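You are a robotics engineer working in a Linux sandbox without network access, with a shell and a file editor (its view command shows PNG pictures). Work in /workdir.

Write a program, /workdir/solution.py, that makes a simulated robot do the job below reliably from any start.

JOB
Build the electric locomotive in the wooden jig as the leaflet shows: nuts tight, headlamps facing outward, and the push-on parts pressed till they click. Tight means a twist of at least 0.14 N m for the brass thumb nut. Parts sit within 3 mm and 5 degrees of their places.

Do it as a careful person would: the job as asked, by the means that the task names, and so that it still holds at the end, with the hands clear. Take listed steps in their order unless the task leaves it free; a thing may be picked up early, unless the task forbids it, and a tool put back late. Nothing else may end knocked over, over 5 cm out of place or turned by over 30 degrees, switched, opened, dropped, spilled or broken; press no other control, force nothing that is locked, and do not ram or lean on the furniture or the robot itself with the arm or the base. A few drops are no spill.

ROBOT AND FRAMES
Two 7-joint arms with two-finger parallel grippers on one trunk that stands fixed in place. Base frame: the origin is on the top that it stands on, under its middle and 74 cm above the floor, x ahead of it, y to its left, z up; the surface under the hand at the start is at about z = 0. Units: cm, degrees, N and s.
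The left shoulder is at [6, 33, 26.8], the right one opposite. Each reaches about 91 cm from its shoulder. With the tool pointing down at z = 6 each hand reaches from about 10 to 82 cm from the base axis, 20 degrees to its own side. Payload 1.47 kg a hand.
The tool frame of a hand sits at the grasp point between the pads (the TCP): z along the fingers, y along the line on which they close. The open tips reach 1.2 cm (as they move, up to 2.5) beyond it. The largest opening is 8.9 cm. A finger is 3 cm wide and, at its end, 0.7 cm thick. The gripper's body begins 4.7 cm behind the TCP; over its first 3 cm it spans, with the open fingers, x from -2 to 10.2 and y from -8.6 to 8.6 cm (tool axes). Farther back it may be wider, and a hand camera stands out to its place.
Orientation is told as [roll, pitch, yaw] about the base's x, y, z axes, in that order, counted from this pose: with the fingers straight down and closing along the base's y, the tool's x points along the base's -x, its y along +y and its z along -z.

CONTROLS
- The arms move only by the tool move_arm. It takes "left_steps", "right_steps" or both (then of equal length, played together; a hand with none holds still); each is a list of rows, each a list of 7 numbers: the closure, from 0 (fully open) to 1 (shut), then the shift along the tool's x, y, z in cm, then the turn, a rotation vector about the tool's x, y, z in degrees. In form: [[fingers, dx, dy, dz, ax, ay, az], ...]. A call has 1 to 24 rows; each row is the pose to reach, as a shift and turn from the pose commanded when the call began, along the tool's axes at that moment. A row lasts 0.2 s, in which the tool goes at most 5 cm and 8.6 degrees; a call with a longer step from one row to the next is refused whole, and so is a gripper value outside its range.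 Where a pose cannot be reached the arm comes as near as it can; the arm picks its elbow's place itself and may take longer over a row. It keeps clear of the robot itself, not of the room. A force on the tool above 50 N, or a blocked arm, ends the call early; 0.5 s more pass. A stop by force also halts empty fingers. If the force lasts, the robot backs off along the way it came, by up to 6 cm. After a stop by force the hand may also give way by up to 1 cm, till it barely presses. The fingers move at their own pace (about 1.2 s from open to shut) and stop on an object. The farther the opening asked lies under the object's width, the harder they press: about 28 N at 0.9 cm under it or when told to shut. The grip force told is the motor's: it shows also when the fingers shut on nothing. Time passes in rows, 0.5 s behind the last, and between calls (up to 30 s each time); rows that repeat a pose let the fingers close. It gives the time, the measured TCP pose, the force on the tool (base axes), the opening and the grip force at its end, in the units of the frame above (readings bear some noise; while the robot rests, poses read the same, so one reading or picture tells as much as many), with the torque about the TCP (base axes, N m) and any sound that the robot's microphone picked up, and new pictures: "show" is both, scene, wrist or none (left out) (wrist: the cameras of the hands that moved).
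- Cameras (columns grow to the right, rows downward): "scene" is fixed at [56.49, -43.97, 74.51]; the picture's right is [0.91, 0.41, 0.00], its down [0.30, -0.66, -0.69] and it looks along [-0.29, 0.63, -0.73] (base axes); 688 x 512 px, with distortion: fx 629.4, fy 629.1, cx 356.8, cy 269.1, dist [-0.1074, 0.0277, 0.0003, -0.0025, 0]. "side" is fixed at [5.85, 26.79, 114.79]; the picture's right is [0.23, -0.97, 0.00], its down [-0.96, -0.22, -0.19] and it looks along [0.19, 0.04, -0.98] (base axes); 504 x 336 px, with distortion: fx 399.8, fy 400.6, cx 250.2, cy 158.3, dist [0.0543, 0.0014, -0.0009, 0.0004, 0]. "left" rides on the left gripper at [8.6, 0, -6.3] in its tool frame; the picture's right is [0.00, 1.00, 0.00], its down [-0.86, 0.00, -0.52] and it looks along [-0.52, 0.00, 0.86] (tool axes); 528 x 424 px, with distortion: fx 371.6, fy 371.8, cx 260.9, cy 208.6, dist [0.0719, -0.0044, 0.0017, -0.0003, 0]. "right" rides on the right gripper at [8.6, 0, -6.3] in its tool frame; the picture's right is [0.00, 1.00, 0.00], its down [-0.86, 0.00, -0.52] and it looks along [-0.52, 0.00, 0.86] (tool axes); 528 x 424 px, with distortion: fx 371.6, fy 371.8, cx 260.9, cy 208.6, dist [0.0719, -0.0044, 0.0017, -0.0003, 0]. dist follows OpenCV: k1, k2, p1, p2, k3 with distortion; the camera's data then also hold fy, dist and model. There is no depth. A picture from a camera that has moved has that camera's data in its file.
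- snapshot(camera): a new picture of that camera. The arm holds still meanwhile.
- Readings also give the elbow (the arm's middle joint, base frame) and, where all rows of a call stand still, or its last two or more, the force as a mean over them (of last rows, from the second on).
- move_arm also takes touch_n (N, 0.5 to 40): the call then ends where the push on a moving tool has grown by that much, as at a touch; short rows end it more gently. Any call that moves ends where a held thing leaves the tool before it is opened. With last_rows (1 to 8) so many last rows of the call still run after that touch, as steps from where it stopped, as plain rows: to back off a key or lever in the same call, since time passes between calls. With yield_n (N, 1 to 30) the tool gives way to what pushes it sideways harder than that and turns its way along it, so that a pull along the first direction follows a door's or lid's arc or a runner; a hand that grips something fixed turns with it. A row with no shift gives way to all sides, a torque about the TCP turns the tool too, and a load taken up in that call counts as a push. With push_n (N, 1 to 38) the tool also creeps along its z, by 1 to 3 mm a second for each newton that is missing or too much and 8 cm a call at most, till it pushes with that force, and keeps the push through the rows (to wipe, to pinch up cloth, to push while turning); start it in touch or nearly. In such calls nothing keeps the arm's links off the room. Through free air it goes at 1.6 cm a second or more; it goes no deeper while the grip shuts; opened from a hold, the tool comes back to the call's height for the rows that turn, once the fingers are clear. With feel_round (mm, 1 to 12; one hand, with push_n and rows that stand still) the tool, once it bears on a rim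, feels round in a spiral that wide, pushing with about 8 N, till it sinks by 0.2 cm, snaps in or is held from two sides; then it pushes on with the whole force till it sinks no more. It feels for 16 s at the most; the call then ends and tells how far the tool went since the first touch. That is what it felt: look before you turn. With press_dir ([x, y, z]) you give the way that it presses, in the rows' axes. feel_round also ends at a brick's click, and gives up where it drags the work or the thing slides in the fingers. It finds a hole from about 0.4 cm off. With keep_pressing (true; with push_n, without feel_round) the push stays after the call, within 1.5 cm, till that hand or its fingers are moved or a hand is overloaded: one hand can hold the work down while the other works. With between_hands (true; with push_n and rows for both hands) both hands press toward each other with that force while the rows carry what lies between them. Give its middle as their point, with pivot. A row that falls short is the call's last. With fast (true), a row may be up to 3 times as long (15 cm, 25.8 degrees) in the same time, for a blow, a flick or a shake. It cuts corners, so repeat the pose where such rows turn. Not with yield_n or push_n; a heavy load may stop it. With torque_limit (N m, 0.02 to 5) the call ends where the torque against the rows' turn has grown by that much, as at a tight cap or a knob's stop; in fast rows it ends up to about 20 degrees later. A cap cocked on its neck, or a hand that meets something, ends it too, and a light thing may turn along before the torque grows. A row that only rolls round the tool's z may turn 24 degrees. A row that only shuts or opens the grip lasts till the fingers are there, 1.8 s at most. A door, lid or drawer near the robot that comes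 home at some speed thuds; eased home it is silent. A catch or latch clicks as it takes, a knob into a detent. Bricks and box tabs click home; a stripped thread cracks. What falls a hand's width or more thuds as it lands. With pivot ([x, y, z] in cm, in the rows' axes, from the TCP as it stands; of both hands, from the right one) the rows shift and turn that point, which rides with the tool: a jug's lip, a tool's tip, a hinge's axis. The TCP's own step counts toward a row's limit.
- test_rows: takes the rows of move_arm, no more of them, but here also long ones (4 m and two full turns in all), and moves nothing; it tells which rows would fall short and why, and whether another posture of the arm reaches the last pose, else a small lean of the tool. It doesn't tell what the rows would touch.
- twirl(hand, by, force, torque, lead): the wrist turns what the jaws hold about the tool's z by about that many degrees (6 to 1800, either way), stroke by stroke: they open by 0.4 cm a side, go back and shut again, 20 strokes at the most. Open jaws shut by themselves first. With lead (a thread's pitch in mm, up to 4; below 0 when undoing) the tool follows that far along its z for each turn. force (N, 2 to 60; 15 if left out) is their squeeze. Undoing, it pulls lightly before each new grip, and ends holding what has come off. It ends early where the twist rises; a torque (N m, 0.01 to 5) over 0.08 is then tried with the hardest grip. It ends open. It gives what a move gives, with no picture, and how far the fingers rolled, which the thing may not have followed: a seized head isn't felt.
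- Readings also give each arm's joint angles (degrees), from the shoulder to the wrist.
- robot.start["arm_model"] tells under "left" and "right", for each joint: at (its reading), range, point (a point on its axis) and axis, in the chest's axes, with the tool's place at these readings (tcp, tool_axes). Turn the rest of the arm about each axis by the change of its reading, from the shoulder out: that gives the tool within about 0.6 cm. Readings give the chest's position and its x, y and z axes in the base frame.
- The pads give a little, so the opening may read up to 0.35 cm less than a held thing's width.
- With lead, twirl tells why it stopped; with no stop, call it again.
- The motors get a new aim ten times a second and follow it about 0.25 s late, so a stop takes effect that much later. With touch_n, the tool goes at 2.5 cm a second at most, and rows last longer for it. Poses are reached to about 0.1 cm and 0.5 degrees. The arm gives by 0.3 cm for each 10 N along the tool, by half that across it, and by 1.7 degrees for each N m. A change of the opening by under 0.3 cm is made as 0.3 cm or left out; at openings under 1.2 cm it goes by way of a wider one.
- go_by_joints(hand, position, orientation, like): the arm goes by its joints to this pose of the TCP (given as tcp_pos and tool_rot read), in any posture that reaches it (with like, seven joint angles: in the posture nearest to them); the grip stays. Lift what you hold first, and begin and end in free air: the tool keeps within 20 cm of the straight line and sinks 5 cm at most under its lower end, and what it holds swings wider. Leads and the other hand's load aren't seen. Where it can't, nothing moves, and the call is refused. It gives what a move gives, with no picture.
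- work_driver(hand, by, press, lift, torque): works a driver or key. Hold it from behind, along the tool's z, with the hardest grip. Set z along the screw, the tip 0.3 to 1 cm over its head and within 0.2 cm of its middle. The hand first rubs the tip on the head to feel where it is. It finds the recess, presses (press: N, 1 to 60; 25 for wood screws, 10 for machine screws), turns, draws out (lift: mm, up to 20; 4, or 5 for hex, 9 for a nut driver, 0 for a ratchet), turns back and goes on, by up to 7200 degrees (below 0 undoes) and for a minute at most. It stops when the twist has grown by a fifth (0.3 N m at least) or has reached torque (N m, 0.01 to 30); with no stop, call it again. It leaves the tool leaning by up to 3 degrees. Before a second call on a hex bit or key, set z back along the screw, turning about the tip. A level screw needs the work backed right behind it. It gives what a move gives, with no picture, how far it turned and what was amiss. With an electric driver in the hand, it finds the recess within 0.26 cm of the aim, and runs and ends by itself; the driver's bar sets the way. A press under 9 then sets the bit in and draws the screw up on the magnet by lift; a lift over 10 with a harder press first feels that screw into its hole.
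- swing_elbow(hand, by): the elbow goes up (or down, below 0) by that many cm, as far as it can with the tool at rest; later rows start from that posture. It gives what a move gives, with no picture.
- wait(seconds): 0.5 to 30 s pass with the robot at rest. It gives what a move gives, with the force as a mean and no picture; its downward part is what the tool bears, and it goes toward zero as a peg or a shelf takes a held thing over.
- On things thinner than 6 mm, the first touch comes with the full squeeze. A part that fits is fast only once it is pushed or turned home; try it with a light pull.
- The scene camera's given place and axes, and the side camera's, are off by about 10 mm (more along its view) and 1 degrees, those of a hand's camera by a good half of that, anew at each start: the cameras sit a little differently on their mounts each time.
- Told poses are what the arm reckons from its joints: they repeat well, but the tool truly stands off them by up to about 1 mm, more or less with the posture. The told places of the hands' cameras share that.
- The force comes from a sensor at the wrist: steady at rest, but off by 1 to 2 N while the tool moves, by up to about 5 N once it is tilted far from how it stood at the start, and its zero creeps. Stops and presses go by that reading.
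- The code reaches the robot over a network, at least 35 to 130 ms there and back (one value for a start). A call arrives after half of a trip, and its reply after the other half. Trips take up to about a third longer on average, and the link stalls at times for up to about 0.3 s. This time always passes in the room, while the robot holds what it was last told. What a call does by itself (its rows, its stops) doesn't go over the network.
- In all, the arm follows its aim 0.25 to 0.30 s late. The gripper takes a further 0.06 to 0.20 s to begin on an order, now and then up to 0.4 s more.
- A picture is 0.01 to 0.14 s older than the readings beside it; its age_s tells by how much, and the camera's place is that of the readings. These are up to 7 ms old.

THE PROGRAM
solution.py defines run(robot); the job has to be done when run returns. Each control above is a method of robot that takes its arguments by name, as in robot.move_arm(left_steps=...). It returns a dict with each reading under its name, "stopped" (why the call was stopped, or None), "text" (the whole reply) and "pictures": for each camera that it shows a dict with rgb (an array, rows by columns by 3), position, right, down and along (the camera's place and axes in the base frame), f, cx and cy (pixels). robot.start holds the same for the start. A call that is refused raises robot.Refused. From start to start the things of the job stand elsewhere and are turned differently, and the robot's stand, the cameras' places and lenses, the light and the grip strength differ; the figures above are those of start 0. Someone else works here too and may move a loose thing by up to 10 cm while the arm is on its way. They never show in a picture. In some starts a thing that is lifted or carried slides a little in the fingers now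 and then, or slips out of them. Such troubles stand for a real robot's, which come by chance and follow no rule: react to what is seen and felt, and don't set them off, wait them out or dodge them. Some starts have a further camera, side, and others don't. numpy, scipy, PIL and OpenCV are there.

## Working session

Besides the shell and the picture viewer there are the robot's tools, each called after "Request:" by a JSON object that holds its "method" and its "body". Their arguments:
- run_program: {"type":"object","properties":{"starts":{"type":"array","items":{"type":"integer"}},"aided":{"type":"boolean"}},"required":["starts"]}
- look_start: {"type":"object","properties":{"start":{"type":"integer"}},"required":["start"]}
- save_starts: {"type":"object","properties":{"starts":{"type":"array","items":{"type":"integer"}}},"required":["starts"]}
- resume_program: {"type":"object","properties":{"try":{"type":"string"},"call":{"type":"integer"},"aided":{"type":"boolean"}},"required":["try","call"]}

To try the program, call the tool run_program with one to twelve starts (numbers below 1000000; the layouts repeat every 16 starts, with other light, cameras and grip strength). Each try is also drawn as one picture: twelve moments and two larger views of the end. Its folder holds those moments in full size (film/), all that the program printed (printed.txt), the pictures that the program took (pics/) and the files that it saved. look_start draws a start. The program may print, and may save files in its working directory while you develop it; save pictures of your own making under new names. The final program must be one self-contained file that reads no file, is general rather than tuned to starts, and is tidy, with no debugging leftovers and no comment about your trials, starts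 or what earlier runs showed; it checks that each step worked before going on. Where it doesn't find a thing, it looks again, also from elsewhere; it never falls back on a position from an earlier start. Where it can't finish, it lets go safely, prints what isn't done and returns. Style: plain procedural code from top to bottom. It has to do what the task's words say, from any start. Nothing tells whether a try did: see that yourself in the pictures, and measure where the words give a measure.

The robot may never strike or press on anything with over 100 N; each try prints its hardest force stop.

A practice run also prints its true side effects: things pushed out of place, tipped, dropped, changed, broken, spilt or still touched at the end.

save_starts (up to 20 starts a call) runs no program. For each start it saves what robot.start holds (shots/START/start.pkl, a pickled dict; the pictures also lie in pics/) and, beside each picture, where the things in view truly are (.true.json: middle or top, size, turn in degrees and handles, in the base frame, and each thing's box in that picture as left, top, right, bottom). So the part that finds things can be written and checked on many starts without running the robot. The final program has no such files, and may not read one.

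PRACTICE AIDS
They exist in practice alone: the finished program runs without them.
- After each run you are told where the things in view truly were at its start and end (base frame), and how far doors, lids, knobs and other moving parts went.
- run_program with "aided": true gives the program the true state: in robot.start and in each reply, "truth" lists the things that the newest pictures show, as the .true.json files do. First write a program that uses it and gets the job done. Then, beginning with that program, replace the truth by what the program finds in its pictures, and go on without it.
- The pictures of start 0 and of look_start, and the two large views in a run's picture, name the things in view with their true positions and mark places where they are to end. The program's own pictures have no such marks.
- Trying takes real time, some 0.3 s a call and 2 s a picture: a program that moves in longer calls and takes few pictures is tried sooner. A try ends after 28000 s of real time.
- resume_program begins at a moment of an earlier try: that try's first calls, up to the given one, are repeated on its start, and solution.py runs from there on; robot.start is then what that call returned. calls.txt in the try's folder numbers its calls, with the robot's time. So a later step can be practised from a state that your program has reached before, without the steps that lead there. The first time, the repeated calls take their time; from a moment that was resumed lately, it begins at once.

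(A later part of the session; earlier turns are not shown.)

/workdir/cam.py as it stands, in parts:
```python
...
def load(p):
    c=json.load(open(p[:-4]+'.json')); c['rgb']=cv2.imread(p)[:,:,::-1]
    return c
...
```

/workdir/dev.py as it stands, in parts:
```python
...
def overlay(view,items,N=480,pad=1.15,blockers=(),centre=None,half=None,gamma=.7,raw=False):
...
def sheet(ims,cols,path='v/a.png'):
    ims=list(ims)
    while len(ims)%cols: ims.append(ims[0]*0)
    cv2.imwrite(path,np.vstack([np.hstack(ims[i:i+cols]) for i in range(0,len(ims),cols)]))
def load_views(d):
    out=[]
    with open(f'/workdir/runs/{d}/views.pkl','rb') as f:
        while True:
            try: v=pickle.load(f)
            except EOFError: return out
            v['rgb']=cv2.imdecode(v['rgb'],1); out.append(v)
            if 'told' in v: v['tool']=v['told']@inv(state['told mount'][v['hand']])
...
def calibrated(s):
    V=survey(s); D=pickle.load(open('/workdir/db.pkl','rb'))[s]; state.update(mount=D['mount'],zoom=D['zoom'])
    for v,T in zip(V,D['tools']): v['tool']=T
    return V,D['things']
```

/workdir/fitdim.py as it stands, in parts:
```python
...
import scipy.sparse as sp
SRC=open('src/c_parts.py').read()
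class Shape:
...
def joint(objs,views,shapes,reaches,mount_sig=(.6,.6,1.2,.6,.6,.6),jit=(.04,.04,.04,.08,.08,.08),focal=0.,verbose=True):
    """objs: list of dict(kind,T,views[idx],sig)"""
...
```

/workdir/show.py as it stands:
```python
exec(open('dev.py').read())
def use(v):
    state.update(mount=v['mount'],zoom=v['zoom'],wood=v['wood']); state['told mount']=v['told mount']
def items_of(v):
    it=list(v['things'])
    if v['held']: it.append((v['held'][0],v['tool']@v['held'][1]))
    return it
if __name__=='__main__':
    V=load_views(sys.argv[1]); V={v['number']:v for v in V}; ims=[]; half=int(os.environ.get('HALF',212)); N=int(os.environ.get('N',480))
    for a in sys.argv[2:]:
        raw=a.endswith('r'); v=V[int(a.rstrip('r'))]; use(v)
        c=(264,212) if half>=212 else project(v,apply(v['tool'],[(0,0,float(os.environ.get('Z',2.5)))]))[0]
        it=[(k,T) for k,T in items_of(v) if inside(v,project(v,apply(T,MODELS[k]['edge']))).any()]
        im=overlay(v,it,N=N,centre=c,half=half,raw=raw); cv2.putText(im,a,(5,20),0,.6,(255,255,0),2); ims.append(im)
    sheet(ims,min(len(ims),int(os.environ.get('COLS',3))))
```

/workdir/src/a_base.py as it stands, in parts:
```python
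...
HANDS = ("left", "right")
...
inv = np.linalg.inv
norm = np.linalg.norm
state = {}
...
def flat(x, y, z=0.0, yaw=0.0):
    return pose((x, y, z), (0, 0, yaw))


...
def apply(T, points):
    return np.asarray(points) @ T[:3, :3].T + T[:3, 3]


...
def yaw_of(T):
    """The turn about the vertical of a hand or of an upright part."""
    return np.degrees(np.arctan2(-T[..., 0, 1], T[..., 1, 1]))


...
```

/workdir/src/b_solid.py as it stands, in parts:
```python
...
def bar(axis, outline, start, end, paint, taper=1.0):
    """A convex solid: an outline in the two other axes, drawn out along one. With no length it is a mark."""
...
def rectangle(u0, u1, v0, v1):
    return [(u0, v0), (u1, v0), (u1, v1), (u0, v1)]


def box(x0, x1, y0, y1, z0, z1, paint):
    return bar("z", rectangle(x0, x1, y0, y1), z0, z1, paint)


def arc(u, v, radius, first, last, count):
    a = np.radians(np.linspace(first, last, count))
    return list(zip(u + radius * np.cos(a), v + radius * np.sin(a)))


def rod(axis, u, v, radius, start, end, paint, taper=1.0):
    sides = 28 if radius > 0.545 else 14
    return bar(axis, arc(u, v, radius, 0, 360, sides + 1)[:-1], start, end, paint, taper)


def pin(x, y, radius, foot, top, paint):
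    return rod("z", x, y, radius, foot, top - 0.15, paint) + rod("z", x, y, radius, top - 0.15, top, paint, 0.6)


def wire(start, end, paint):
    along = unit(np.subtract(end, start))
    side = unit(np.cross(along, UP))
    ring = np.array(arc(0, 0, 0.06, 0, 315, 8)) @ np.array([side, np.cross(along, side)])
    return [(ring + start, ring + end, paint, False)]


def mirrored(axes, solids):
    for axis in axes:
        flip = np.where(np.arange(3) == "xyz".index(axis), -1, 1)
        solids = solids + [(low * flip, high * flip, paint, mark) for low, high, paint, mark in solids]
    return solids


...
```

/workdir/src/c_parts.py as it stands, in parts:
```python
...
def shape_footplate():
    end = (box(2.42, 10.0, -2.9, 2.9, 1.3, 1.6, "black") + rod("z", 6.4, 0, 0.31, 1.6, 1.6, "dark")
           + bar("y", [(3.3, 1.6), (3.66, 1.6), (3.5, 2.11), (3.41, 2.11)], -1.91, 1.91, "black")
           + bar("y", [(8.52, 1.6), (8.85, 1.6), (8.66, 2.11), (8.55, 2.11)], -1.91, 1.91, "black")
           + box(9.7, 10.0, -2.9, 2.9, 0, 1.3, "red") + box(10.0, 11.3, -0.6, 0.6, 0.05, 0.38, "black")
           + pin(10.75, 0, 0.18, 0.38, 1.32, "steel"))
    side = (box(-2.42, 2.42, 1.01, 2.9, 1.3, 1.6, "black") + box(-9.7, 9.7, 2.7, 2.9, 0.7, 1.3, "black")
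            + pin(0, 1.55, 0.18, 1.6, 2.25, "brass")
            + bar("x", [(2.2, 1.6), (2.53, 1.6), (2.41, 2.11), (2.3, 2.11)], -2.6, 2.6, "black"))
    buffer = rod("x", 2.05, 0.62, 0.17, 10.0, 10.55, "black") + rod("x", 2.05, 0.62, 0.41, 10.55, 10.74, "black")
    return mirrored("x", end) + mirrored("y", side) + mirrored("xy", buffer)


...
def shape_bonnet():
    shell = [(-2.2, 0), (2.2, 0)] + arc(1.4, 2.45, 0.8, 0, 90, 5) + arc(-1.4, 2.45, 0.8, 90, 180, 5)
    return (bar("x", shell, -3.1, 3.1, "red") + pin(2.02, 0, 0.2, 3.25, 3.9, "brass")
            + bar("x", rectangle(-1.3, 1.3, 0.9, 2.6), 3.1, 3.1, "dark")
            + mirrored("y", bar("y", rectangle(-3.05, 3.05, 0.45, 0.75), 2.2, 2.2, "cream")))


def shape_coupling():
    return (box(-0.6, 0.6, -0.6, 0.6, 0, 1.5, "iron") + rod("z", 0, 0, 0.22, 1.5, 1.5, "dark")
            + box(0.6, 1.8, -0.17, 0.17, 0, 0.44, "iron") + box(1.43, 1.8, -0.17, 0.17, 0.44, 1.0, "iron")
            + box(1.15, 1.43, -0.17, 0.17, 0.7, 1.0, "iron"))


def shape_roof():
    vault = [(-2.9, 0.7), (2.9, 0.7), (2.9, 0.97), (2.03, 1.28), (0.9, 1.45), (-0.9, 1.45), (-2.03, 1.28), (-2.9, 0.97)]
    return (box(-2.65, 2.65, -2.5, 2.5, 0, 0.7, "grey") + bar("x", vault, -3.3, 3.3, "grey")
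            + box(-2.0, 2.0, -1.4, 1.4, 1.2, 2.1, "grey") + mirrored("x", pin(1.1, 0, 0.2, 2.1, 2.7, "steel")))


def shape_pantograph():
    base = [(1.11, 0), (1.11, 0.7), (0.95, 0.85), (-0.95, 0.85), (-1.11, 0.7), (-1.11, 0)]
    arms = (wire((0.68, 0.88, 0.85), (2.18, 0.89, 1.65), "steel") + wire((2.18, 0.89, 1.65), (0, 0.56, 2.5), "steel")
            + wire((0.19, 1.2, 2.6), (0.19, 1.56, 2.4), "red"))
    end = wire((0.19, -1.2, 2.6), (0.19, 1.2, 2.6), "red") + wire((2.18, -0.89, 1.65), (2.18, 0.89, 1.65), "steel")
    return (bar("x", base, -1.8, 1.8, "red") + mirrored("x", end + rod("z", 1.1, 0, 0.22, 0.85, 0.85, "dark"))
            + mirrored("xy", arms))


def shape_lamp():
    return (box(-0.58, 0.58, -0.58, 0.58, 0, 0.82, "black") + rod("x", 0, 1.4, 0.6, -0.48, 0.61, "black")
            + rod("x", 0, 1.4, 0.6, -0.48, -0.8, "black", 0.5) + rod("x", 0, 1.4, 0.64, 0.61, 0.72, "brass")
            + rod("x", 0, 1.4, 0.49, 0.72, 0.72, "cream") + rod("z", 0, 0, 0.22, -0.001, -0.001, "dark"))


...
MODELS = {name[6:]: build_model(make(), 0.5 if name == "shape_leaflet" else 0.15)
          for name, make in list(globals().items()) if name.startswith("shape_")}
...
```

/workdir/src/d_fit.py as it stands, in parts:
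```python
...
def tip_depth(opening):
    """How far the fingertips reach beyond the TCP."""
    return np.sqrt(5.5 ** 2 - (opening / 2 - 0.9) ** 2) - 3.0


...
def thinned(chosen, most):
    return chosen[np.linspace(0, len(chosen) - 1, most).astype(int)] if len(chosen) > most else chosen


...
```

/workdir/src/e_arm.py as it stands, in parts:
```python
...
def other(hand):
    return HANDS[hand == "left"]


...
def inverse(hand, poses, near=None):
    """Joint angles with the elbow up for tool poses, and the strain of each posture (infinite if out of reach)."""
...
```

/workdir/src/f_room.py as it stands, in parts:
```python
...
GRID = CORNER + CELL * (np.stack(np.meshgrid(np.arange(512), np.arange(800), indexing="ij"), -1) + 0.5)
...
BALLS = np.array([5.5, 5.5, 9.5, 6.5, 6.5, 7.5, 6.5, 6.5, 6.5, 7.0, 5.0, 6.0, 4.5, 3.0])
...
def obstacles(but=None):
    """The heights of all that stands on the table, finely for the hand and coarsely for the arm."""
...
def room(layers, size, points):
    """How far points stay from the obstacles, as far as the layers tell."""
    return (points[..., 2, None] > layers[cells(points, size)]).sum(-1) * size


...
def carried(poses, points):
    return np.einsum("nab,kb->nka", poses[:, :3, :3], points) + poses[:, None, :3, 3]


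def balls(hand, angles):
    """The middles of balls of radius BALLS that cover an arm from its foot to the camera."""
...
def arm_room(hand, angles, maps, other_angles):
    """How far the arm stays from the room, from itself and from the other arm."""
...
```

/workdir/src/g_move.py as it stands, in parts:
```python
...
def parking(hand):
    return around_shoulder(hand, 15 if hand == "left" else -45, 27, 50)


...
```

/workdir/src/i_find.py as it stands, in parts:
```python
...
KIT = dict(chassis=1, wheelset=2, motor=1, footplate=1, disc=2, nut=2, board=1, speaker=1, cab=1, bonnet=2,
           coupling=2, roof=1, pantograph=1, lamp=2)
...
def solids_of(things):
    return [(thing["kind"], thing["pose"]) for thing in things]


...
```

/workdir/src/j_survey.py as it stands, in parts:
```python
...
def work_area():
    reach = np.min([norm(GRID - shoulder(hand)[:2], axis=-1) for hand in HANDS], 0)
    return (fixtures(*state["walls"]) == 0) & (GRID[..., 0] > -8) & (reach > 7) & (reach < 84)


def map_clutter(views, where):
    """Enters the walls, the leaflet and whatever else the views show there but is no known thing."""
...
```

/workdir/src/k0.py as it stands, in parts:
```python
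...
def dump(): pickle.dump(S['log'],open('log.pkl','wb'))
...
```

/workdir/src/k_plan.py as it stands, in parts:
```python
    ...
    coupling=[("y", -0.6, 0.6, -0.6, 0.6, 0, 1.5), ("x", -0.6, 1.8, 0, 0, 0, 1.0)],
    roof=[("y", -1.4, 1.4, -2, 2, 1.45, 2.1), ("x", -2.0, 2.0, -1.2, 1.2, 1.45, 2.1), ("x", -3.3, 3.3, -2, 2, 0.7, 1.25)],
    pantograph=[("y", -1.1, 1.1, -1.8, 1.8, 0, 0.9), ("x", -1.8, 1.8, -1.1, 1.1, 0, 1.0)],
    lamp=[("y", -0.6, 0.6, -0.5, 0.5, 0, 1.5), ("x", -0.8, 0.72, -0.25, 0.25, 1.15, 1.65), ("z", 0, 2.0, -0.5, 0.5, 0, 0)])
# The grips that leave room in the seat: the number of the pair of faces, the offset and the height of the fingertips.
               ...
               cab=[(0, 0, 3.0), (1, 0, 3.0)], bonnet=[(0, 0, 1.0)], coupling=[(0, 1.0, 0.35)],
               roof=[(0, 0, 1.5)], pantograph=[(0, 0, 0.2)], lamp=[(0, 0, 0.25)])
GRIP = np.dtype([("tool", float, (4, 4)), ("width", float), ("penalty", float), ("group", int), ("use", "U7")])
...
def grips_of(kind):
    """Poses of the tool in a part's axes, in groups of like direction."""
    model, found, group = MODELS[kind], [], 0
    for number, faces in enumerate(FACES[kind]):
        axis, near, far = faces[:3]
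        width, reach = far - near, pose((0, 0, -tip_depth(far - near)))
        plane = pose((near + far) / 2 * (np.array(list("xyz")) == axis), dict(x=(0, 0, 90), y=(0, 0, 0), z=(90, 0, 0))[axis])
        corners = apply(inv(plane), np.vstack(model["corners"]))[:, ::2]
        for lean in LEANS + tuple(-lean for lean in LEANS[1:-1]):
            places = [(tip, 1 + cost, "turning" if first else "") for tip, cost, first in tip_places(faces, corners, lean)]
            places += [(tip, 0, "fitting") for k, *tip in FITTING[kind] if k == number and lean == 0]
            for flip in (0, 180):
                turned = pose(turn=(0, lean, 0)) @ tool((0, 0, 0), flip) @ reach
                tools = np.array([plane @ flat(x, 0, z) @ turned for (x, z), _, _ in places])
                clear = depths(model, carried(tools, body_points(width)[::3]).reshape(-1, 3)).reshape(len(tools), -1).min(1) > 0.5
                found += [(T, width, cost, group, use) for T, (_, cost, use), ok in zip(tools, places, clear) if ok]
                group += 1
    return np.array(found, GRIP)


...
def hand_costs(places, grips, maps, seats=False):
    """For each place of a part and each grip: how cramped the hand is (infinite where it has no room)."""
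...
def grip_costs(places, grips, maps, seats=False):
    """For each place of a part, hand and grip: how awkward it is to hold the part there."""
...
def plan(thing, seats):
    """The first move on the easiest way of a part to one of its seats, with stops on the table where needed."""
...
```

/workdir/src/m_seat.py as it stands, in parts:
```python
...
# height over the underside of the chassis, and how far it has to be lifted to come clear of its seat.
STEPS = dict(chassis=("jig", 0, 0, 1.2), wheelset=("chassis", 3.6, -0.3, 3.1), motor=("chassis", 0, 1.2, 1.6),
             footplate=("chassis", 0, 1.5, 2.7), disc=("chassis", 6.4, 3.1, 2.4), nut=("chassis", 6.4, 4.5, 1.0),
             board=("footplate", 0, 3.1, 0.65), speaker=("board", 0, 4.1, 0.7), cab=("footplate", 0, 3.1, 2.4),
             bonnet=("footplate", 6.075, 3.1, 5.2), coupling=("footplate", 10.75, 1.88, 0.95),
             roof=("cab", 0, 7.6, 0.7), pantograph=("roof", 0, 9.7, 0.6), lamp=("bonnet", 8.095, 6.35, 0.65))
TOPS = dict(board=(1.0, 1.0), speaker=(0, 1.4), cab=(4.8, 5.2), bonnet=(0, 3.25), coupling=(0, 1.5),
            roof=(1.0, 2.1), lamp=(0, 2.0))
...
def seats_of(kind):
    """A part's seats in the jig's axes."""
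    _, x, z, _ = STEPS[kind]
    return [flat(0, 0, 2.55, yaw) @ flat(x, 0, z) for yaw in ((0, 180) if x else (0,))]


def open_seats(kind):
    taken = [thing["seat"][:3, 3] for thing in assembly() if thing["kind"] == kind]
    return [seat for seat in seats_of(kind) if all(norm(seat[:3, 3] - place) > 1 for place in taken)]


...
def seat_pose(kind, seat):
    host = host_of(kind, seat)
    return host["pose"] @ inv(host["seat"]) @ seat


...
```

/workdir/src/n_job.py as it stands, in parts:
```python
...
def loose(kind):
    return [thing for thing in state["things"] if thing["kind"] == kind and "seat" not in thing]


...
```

View /workdir/v/a.png

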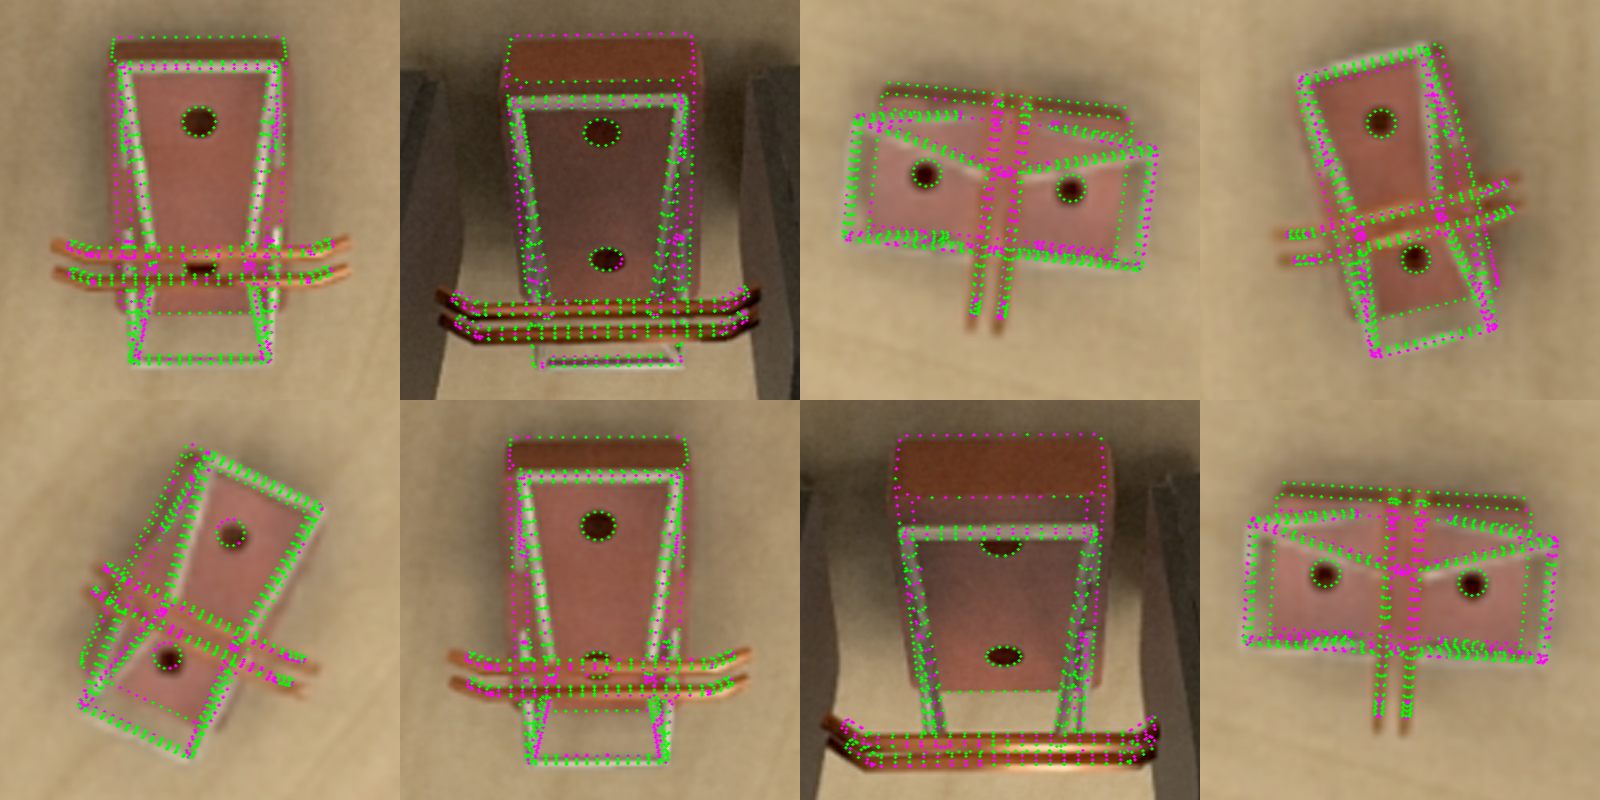

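```bash
cd /workdir && python - <<'E'
import re
s=open('src/c_parts.py').read()
a=s.index('def shape_pantograph'); b=s.index('def shape_lamp')
s=s[:a]+'''def shape_pantograph():
    base = [(1.2, 0), (1.2, 0.76), (1.06, 0.9), (-1.06, 0.9), (-1.2, 0.76), (-1.2, 0)]
    arms = (wire((0.7, 0.94, 0.9), (2.17, 0.91, 1.56), "steel") + wire((2.17, 0.91, 1.56), (0, 0.59, 2.52), "steel")
            + wire((0.2, 1.31, 2.6), (0.2, 1.72, 2.36), "red"))
    end = wire((0.2, -1.31, 2.6), (0.2, 1.31, 2.6), "red") + wire((2.17, -0.91, 1.56), (2.17, 0.91, 1.56), "steel")
    return (bar("x", base, -1.9, 1.9, "red") + mirrored("x", end + rod("z", 1.1, 0, 0.21, 0.9, 0.9, "dark"))
            + mirrored("xy", arms))


'''+s[b:]
open('src/c_parts.py','w').write(s)
E
cat > t.py <<'E'
from fitdim import *
exec(open('show.py').read().split("if __name__")[0].split('\n',1)[1])
V={v['number']:v for v in load_views('018_start12')}; use(V[173]); state['mount']=dict(state['mount'])
def get(v,k):
    return min([T for kk,T in items_of(v) if kk==k],key=lambda T:norm(T[:3,3]-v['tool'][:3,3]))
ims=[]
for kind,fixed,groups in (('pantograph',(2.6,1.1),[(173,[172,173],0),(179,[175,176,177,178,179],0)]),('roof',(3.3,),[(165,[164,165],0),(171,[171],10.33),(247,[247],10.33)]),
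   ('bonnet',(3.1,),[(129,[128,129],0),(137,[136,137],0),(135,[135],5.7),(163,[163],5.7),(247,[247],5.7)]),('coupling',(1.5,),[(145,[144,145],0),(149,[148,149],0),(157,[156,157],0),(163,[163],4.58)]),('lamp',(1.4,),[(225,[224,225],0),(241,[240,241],0),(247,[247],8.9)])):
    vs=[];objs=[]
    for g,ns,z in groups:
        T=get(V[g],kind).copy(); T[2,3]=z
        objs.append(dict(kind=kind,T=T,views=list(range(len(vs),len(vs)+len(ns))),sig=(1,1,.04,.1,.1,3),blockers=[(k,P) for k,P in items_of(V[g]) if k!=kind and z>0 and P[2,3]>2])); vs+=[V[n] for n in ns]
    joint(objs,vs,{},(7,5,4,3),mount_sig=(.005,)*6,jit=(.02,)*6,verbose=False)
    sh={kind:Shape(kind,fixed)}
    joint(objs,vs,sh,(4,3,2,1.5,1.5),mount_sig=(.005,)*6,jit=(.02,)*6)
    ims+=[overlay(vs[o['views'][-1]],[(kind,o['T'])],N=330,blockers=o['blockers']) for o in objs[:1]+objs[-1:]]
sheet(ims,5)
E
python t.py | grep -v "^left\|^right"
```

```text
match 0.62 jitter [0.01 0.01 0.01 0.   0.   0.  ]
pantograph 0.2>0.20 0.21>0.22 0.59>0.59 0.7>0.78? 0.76>0.84? 0.9>0.87 0.91>0.91 0.94>1.02 1.06>1.06? 1.2>1.21 1.31>1.39 1.56>1.55 1.72>1.79 1.9>1.87 2.17>2.18 2.36>2.32 2.52>2.52
match 0.714 jitter [0.   0.   0.01 0.   0.   0.  ]
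roof 0.2>0.20 0.7>0.62 0.9>0.87? 0.97>1.00 1.1>1.08 1.2>1.20? 1.28>1.26 1.4>1.40 1.45>1.39 2.0>2.00 2.03>2.09? 2.1>2.10 2.5>2.50? 2.65>2.65? 2.7>2.69 2.9>2.89
match 0.812 jitter [0.01 0.01 0.01 0.   0.   0.  ]
bonnet 0.2>0.20 0.45>0.45? 0.75>0.75? 0.8>0.68 0.9>0.79 1.3>1.21 1.4>1.52 2.02>2.01 2.2>2.20 2.45>2.50 2.6>2.60 3.05>3.05? 3.25>3.22 3.9>3.92
match 0.704 jitter [0.01 0.01 0.01 0.   0.   0.  ]
coupling 0.17>0.19 0.22>0.20 0.44>0.31? 0.6>0.58 0.7>0.76? 1.0>0.99 1.15>1.13 1.43>1.43? 1.8>1.77
match 0.748 jitter [0.01 0.01 0.01 0.   0.   0.  ]
lamp 0.22>0.22? 0.48>0.43 0.49>0.52 0.5>0.47? 0.58>0.57 0.6>0.60 0.61>0.59 0.64>0.66 0.72>0.70 0.8>0.81? 0.82>0.82
```

View /workdir/v/a.png

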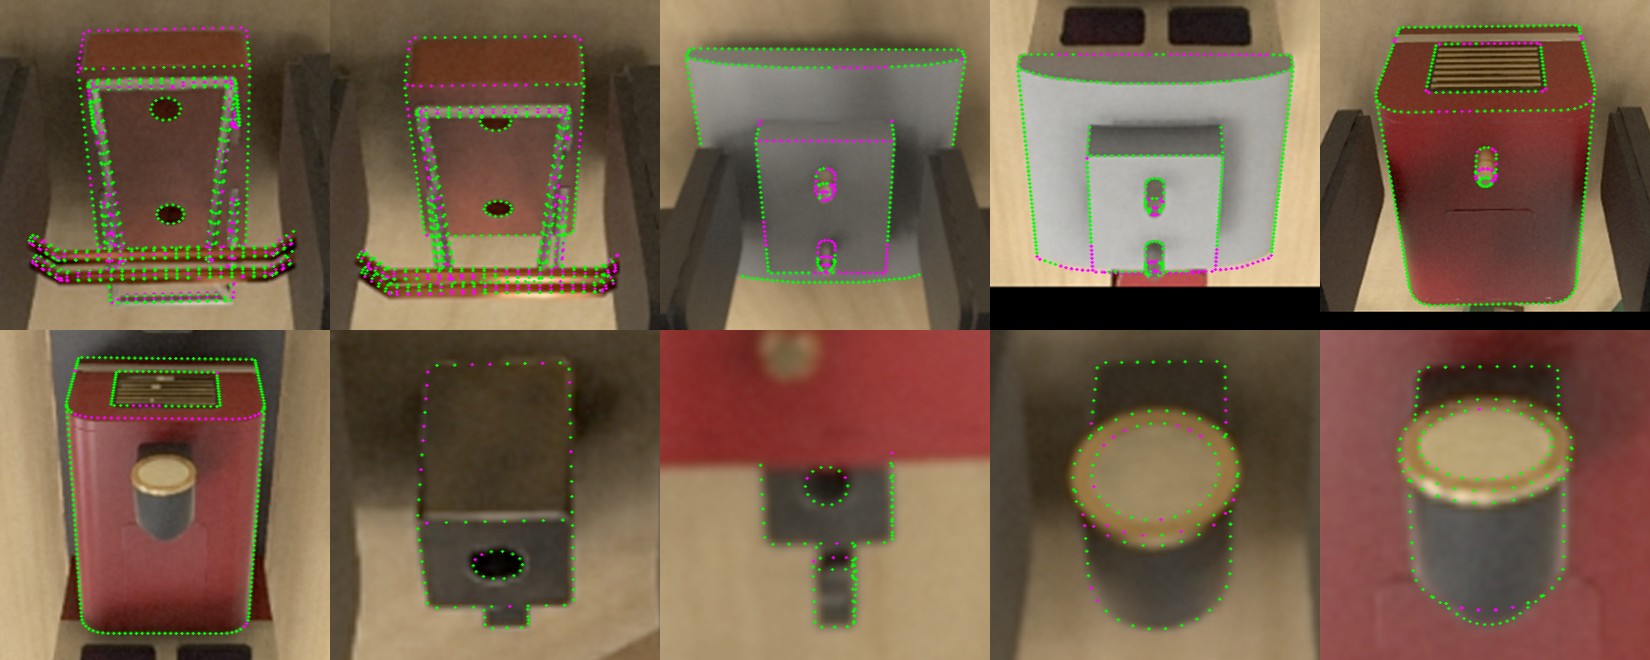

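```bash
cd /workdir && python - <<'E'
s=open('src/c_parts.py').read()
def R(a,b):
    global s
    assert a in s,a
    s=s.replace(a,b)
R('vault = [(-2.9, 0.7), (2.9, 0.7), (2.9, 0.97), (2.03, 1.28), (0.9, 1.45), (-0.9, 1.45), (-2.03, 1.28), (-2.9, 0.97)]','vault = [(-2.9, 0.6), (2.9, 0.6), (2.9, 1.0), (2.1, 1.25), (0.9, 1.4), (-0.9, 1.4), (-2.1, 1.25), (-2.9, 1.0)]')
R('box(-2.65, 2.65, -2.5, 2.5, 0, 0.7, "grey")','box(-2.65, 2.65, -2.5, 2.5, 0, 0.6, "grey")')
R('arc(1.4, 2.45, 0.8, 0, 90, 5) + arc(-1.4, 2.45, 0.8, 90, 180, 5)','arc(1.5, 2.5, 0.7, 0, 90, 5) + arc(-1.5, 2.5, 0.7, 90, 180, 5)')
R('pin(2.02, 0, 0.2, 3.25, 3.9, "brass")','pin(2.0, 0, 0.2, 3.2, 3.9, "brass")')
R('rectangle(-1.3, 1.3, 0.9, 2.6)','rectangle(-1.2, 1.2, 0.8, 2.6)')
R('0.6, -0.48, 0.61, "black")','0.6, -0.44, 0.6, "black")'); R('0.6, -0.48, -0.8, "black", 0.5) + rod("x", 0, 1.4, 0.64, 0.61, 0.72, "brass")','0.6, -0.44, -0.8, "black", 0.5) + rod("x", 0, 1.4, 0.65, 0.6, 0.7, "brass")')
R('rod("x", 0, 1.4, 0.49, 0.72, 0.72, "cream")','rod("x", 0, 1.4, 0.51, 0.7, 0.7, "cream")')
R('-0.17, 0.17, 0, 0.44, "iron") + box(1.43, 1.8, -0.17, 0.17, 0.44, 1.0, "iron")','-0.19, 0.19, 0, 0.4, "iron") + box(1.43, 1.8, -0.19, 0.19, 0.4, 1.0, "iron")')
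R('box(1.15, 1.43, -0.17, 0.17, 0.7, 1.0, "iron")','box(1.15, 1.43, -0.19, 0.19, 0.7, 1.0, "iron")')
R('box(10.0, 11.3, -0.6, 0.6, 0.05, 0.38, "black")','box(10.0, 11.3, -0.6, 0.6, 0.15, 0.48, "black")'); R('pin(10.75, 0, 0.18, 0.38, 1.32, "steel")','pin(10.75, 0, 0.18, 0.48, 1.4, "steel")')
R('wire((0.7, 0.94, 0.9), (2.17','wire((0.76, 1.0, 0.9), (2.17'); R('wire((0.2, 1.31, 2.6), (0.2, 1.72, 2.36), "red")','wire((0.2, 1.39, 2.6), (0.2, 1.79, 2.32), "red")'); R('wire((0.2, -1.31, 2.6), (0.2, 1.31, 2.6)','wire((0.2, -1.39, 2.6), (0.2, 1.39, 2.6)')
open('src/c_parts.py','w').write(s)
E
cat t_plan.py; HALF=110 N=500 python show.py 018_start12 158r 159r 160r
```

```text
exec(open('dev.py').read())
STEPS = [("chassis", 0, 0), ("wheelset", 3.6, -0.5), ("motor", 0, 1.2), ("footplate", 0, 1.8), ("disc", 6.4, 3.2), ("nut", 6.4, 4.6), ("board", 0, 3.2), ("speaker", 0, 4.2), ("cab", 0, 3.2), ("bonnet", 6.075, 3.2), ("coupling", 10.75, 2.18), ("roof", 0, 7.7), ("pantograph", 0, 9.8), ("lamp", 8.095, 6.45)]
for s in map(int,sys.argv[1:]):
    V,th=calibrated(s); D=pickle.load(open('db.pkl','rb'))[s]; state.update(things=th,leaflet=D['leaflet'],walls=D['walls']); state['unknown']=np.float32(6)*work_area()
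    t=time.process_time(); map_clutter(V,work_area()); F=raised(th[0]['pose'],2.55); out=[]
    for kind,x,z in STEPS:
        seats=[F@flat(0,0,0,y)@flat(x,0,z) for y in ((0,180) if x else (0,))]
        while seats:
            loose=[a for a in th if a['kind']==kind and not a.get('seated')]; a=loose[0]; txt=kind[:4]+':'
            for n in range(6):
                p=plan(a,seats); txt+=p['hand'][0].upper()+('%.0f'%p['cost'])+('' if abs((p['start']@p['grip'])[2,0])<.1 else '/%d'%np.degrees(np.arcsin((p['start']@p['grip'])[2,0])))+' '
                if not np.isfinite(p['cost']): a['pose']=seats[0]; break
                a['pose']=p['goal']
                if p['seated']: break
            a['seated']=True; seats=[S for S in seats if norm(S[:3,3]-a['pose'][:3,3])>1]; out.append(txt)
    print(s,''.join(out),round(time.process_time()-t),flush=True)
```

View /workdir/v/a.png

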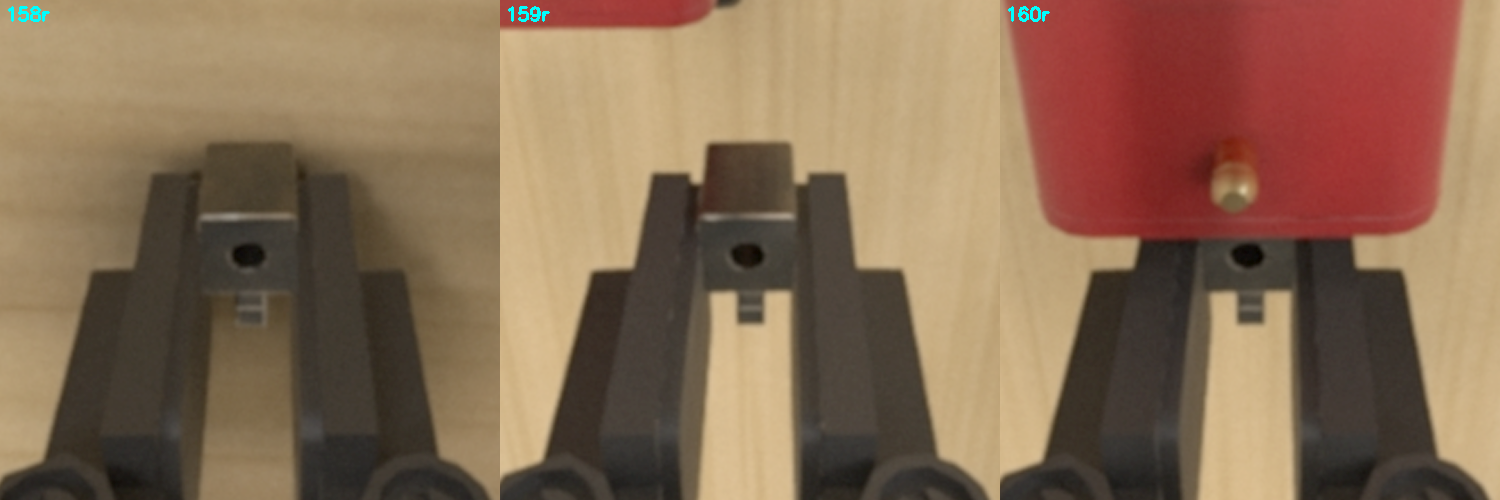

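```bash
cd /workdir && python - <<'E'
s=open('src/m_seat.py').read()
a=s.index('STEPS = dict'); b=s.index('TOPS = dict')
s=s[:a]+'''STEPS = dict(chassis=("jig", 0, 0, 1.2), wheelset=("chassis", 3.6, -0.35, 3.15), motor=("chassis", 0, 1.2, 1.6),
             footplate=("chassis", 0, 1.5, 2.7), disc=("chassis", 6.4, 3.1, 2.4), nut=("chassis", 6.4, 4.5, 1.0),
             board=("footplate", 0, 3.1, 0.65), speaker=("board", 0, 4.1, 0.7), cab=("footplate", 0, 3.1, 2.4),
             bonnet=("footplate", 6.07, 3.1, 5.2), coupling=("footplate", 10.75, 1.98, 0.95),
             roof=("cab", 0, 7.7, 0.6), pantograph=("roof", 0, 9.8, 0.6), lamp=("bonnet", 8.07, 6.3, 0.7))
'''+s[b:]
s=s.replace('flat(0, 0, 2.55, yaw)','flat(0, 0, 2.6, yaw)')
open('src/m_seat.py','w').write(s)
s=open('src/k_plan.py').read()
def R(a,b):
    global s
    assert a in s,a
    s=s.replace(a,b)
R('pantograph=[("y", -1.1, 1.1, -1.8, 1.8, 0, 0.9), ("x", -1.8, 1.8, -1.1, 1.1, 0, 1.0)]','pantograph=[("y", -1.2, 1.2, 0.5, 1.9, 0, 0.8), ("y", -1.2, 1.2, -1.9, -0.5, 0, 0.8),\n                ("x", -2.23, 2.23, -0.9, 0.9, 1.5, 1.6)]')
R('pantograph=[(0, 0, 0.2)]','pantograph=[(0, 2.05, 0.2)]')
R('("x", -3.3, 3.3, -2, 2, 0.7, 1.25)','("x", -3.3, 3.3, -2, 2, 0.6, 1.25)')
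R('("x", -0.8, 0.72,','("x", -0.8, 0.7,')
R('''                found += [(T''','''                edge = carried(inv(tools), model["edge"][thinned(np.arange(len(model["edge"])), 600)])
                between = (np.abs(edge[..., 0]) < 1.7) & (edge[..., 2] < tip_depth(width))
                clear &= ~(between & (np.abs(edge[..., 1]) > width / 2 + 0.1)).any(1)
                found += [(T''')
open('src/k_plan.py','w').write(s)
E
cat > t_plan.py <<'E'
exec(open('dev.py').read())
def scene(s):
    f=f'ck/scene{s}.pkl'
    if not os.path.exists(f):
        V,th=calibrated(s); D=pickle.load(open('db.pkl','rb'))[s]; state.update(things=th,leaflet=D['leaflet'],walls=D['walls']); state['unknown']=np.float32(6)*work_area()
        map_clutter(V,work_area()); pickle.dump({k:v for k,v in state.items()},open(f,'wb'))
    state.update(pickle.load(open(f,'rb'))); state['things'][0]['seat']=np.eye(4); return state['things']
def top(c,half=9,extra=(),N=360):
    im=np.full((N,N,3),255,np.uint8); px=lambda P:np.c_[N/2-(P[:,1]-c[1])*N/2/half,N/2-(P[:,0]-c[0])*N/2/half]
    h=state['clutter']; sel=h>0
    for p,z in zip(px(GRID[sel]),h[sel]):
        if -5<p[0]<N+5 and -5<p[1]<N+5: cv2.circle(im,tuple(int(x) for x in p),2,(int(max(0,255-z*20)),200,200),-1)
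    for k,T in sorted(list(solids_of(state['things']))+list(extra),key=lambda a:a[1][2,3]):
        for C in MODELS[k]['corners']: cv2.polylines(im,[cv2.convexHull(px(apply(T,C)).astype(np.int32))],True,(0,0,255) if k=='finger' else (0,0,0),1)
    return im
if __name__=='__main__':
  for s in map(int,sys.argv[1:]):
    th=scene(s); t=time.process_time(); out=[]
    for kind in STEPS:
        while open_seats(kind):
            a=loose(kind)[0]; txt=kind[:4]+':'; seats=open_seats(kind)
            for n in range(6):
                p=plan(a,[seat_pose(kind,S) for S in seats]); txt+=p['hand'][0].upper()+('%.0f'%p['cost'])+('' if abs((p['start']@p['grip'])[2,0])<.1 else '/%d'%np.degrees(np.arcsin((p['start']@p['grip'])[2,0])))+' '
                if not np.isfinite(p['cost']):
                    im=top(a['pose'][:3,3]); cv2.putText(im,f"{s} {kind} {a['pose'][:2,3].round()}",(5,20),0,.6,(0,0,255),2); cv2.imwrite(f'v/inf_{s}_{kind}{len(seats)}.png',im); a['pose']=seat_pose(kind,seats[0]); break
                a['pose']=p['goal']
                if p['seated']: break
            a['seat']=min(seats,key=lambda S:norm(seat_pose(kind,S)[:3,3]-a['pose'][:3,3])); a['pose']=seat_pose(kind,a['seat']); out.append(txt)
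    print(s,''.join(o for o in out if o.count(' ')>1+('lamp' in o) or 'inf' in o),round(time.process_time()-t),flush=True)
E
rm -f v/inf_*; (python t_plan.py 0 1 2 3 4 5 6 7 > o0 2>&1 & python t_plan.py 8 9 10 11 12 13 14 15 > o1 2>&1; wait); cat o0 o1; python - <<'E'
exec(open('/workdir/dev.py').read())
sheet([cv2.imread(f) for f in sorted(glob.glob('v/inf_*'))],4)
E
```

```text
0 chas:R11/19 R2 whee:L10/-20 L2 boar:L9/-9 R0 spea:L10/-40 R0 roof:L8/-20 R0 lamp:Linf  58
1 whee:R8/-10 L0 moto:R10 L0 nut:L12/10 L0 spea:L11/-39 L0 bonn:R12/-29 R1 coup:L12/19 L1 roof:R9/-19 R1 pant:L10/-40 L0 lamp:Linf  11
2 moto:L11/-30 R0 cab:R10/9 R0 coup:Linf coup:L12/10 R1 pant:R8/-19 R0 lamp:R17 R11/49 R0 lamp:R19/-20 R10/60 L1  11
3 disc:R10/-30 L0 boar:R9/-19 R0 spea:L8/-9 L1 cab:L9/-30 L0 coup:Linf pant:R9/-19 L0 lamp:L18/-14 R9/60 R0  12
4 nut:R9/-20 L0 coup:Linf lamp:Linf  6
5 whee:R9/-20 R0 disc:L11/-39 L0 boar:L10/-30 L1 cab:R9/-20 R0 bonn:L9/-19 R0 coup:L10/-30 R1  10
6 moto:L11/49 L0 disc:R10/-19 R0 cab:R9/-19 R0 coup:Linf pant:L9/-19 R0 lamp:Linf  9
7 whee:R7 L0 disc:R10/-19 L0 cab:R10/-30 R0 coup:Linf lamp:L17 R9/59 R0 lamp:L19/14 R10/59 L0  11
8 whee:R8/-20 L0 disc:L9/-19 R0 nut:R10/20 R0 pant:R9/-19 L0 lamp:L18/14 R11/59 R0  59
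9 whee:L8 L1 whee:Linf moto:Linf foot:L12/10 L0 disc:L10/-20 L0 spea:L10 L0 cab:L8/-19 L0 coup:L13/-39 L1 pant:L9/-30 L0 lamp:Linf  11
10 whee:R7 R0 whee:R8/30 R0 nut:R10/-20 R0 nut:L11/-40 R0 cab:R12/50 R0 lamp:Linf lamp:L20/-29 L10/60 R0  13
11 moto:L10/-40 R0 foot:L12/29 L0 pant:L9 L0 lamp:R16 R9/59 R0  8
12 whee:R9/-20 R0 disc:L9/-19 L1 disc:L11/-39 L1 nut:R10/9 R0 coup:R9/-10 L1 lamp:R15 L9/60 R0  11
13 whee:R8/20 L0 cab:R9/-30 R0 coup:L9/-30 L1 pant:L7/-10 L0 lamp:Linf lamp:Linf  8
14 moto:R8/20 R0 nut:L9/-10 R0 cab:L8/-20 L0 bonn:R8/-20 R1 lamp:R16 R10/49 R0  10
15 chas:L9/-39 L0 whee:R8/-20 R0 foot:R11/-20 R1 disc:L8/-9 L0 boar:R9/19 R0 spea:R7 R0 bonn:R9/-20 R1 coup:L9/-9 L1 lamp:R15 R9/59 R0  12
```

View /workdir/v/a.png

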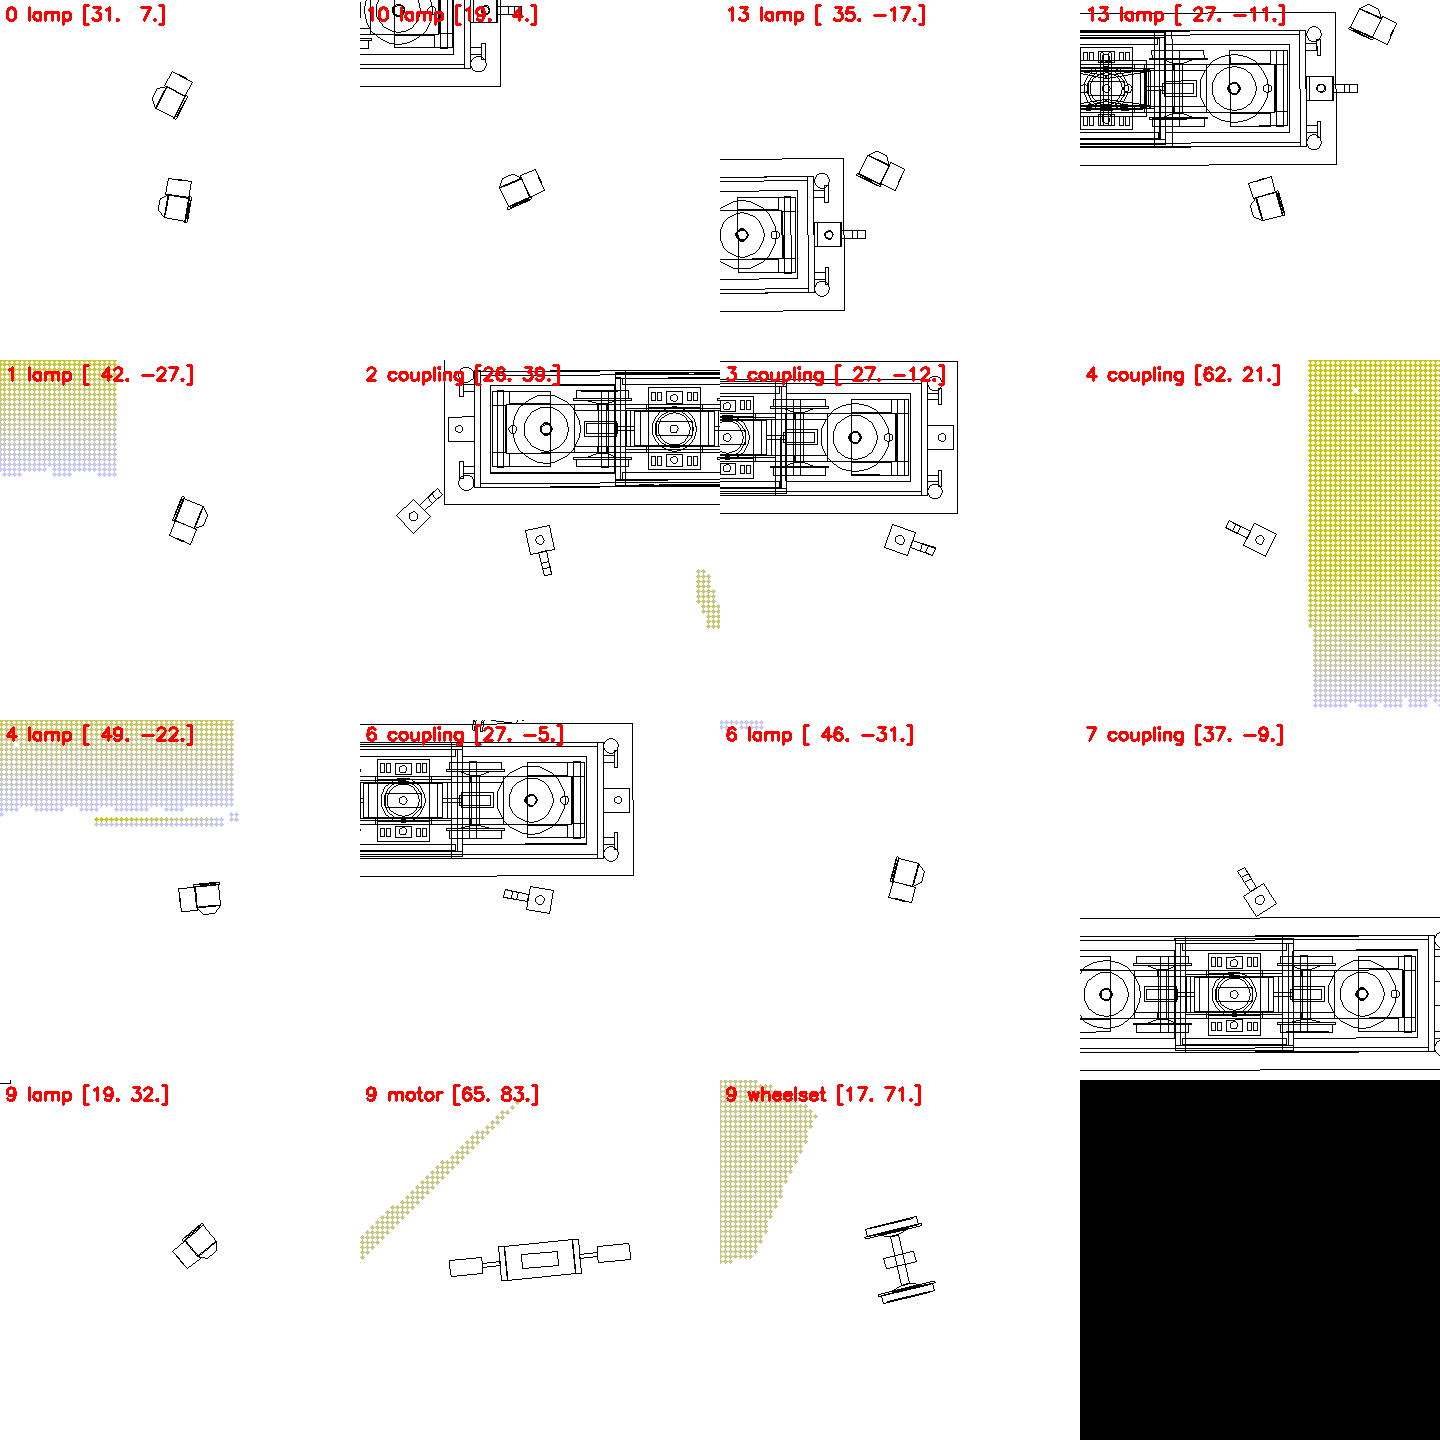

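```bash
cd /workdir && cat > t.py <<'E'
exec(open('t_plan.py').read().split("if __name__")[0])
def why(s,kind,xy):
    th=scene(s); a=min(loose(kind),key=lambda a:norm(a['pose'][:2,3]-xy)); maps=obstacles(a); G=grips_of(kind); P=a['pose'][None]
    hc=hand_costs(P,G,maps)[0]; ok=np.isfinite(hc); print(s,kind,'walls',state['walls'],'grips',len(G),'hand ok',ok.sum(), 'groups',len(set(G['group'][ok])))
    for h in HANDS:
        T=a['pose']@G['tool'][ok]; q,st=inverse(h,T); r=np.isfinite(st)
        if not r.any(): print(' ',h,'no ik'); continue
        cl=arm_room(h,q[r],maps,inverse(other(h),parking(other(h)))[0]); i=np.argsort(-cl)[:1]
        b=balls(h,q[r][i])[0]; print(' ',h,r.sum(),'clear',cl[i],'tilt',np.degrees(np.arcsin(T[r][i][:,2,0])),'yaw',yaw_of(T[r][i]),(np.minimum(room(maps[1],1.,b[3:11]),b[3:11,2])-BALLS[3:11]),b[8:11,:].round().tolist())
why(4,'coupling',(62,21)); why(9,'motor',(65,83)); why(9,'wheelset',(17,71)); why(0,'lamp',(31,7))
for k in KIT: G=grips_of(k); print(k,len(G),(G['use']=='fitting').sum(),(G['use']=='turning').sum(),end='; ')
th=scene(0); J=th[0]['pose']
for kind in list(STEPS)[:-1]:
    for S in seats_of(kind): a=loose(kind)[0]; a['pose']=J@S; a['seat']=S
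maps=obstacles(); G=grips_of('lamp'); G=G[G['use']=='fitting']; goals=np.array([J@S for S in seats_of('lamp')])
print(hand_costs(goals,G,maps,True),grip_costs(goals,G,maps,True))
E
python t.py
```

```text
4 coupling walls (np.float64(73.625), np.float64(56.125)) grips 6430 hand ok 22 groups 5
  left 22 clear [0.] tilt [-20.] yaw [-115.68] [7.5 7.5 6.5 7.5 7.5 3.5 0.  3. ] [[59.0, 29.0, 28.0], [66.0, 30.0, 25.0], [65.0, 28.0, 18.0]]
  right no ik
9 motor walls (np.float64(73.625), np.float64(103.125)) grips 12742 hand ok 767 groups 17
  left 233 clear [-1.] tilt [-20.] yaw [95.45] [ 7.5  7.5  6.5  7.5  5.5  0.5 -1.   2. ] [[59.0, 71.0, 25.0], [65.0, 74.0, 25.0], [65.0, 77.0, 18.0]]
  right no ik
9 wheelset walls (np.float64(73.625), np.float64(103.125)) grips 10298 hand ok 2085 groups 56
  left 2085 clear [6.5] tilt [-10.] yaw [13.59] [7.5 7.5 6.5 7.5 7.5 7.5 7.  9. ] [[13.0, 62.0, 28.0], [13.0, 70.0, 27.0], [14.0, 70.0, 19.0]]
  right no ik
0 lamp walls (np.float64(73.625), np.float64(96.125)) grips 8880 hand ok 200 groups 29
  left 197 clear [6.5] tilt [-15.] yaw [-9.78] [7.5 7.5 6.5 7.5 7.5 7.5 7.  9. ] [[24.0, 16.0, 27.0], [24.0, 9.0, 26.0], [26.0, 8.0, 19.0]]
  right 200 clear [6.5] tilt [-15.] yaw [-9.78] [7.5 7.5 6.5 6.5 6.5 7.5 7.  9. ] [[23.0, 1.0, 27.0], [23.0, 9.0, 26.0], [25.0, 8.0, 18.0]]
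chassis 4808 2 42; wheelset 10298 2 148; motor 12742 2 120; footplate 4230 2 34; disc 2902 2 60; nut 2618 2 24; board 11250 2 120; speaker 2666 2 40; cab 19196 4 120; bonnet 17514 2 120; coupling 6430 2 68; roof 5964 2 60; pantograph 6966 2 120; lamp 8880 2 110; [[0. 0.]
 [0. 0.]] [[0.94 0.95  inf  inf]
 [0.85 0.85 0.   0.57]]
```

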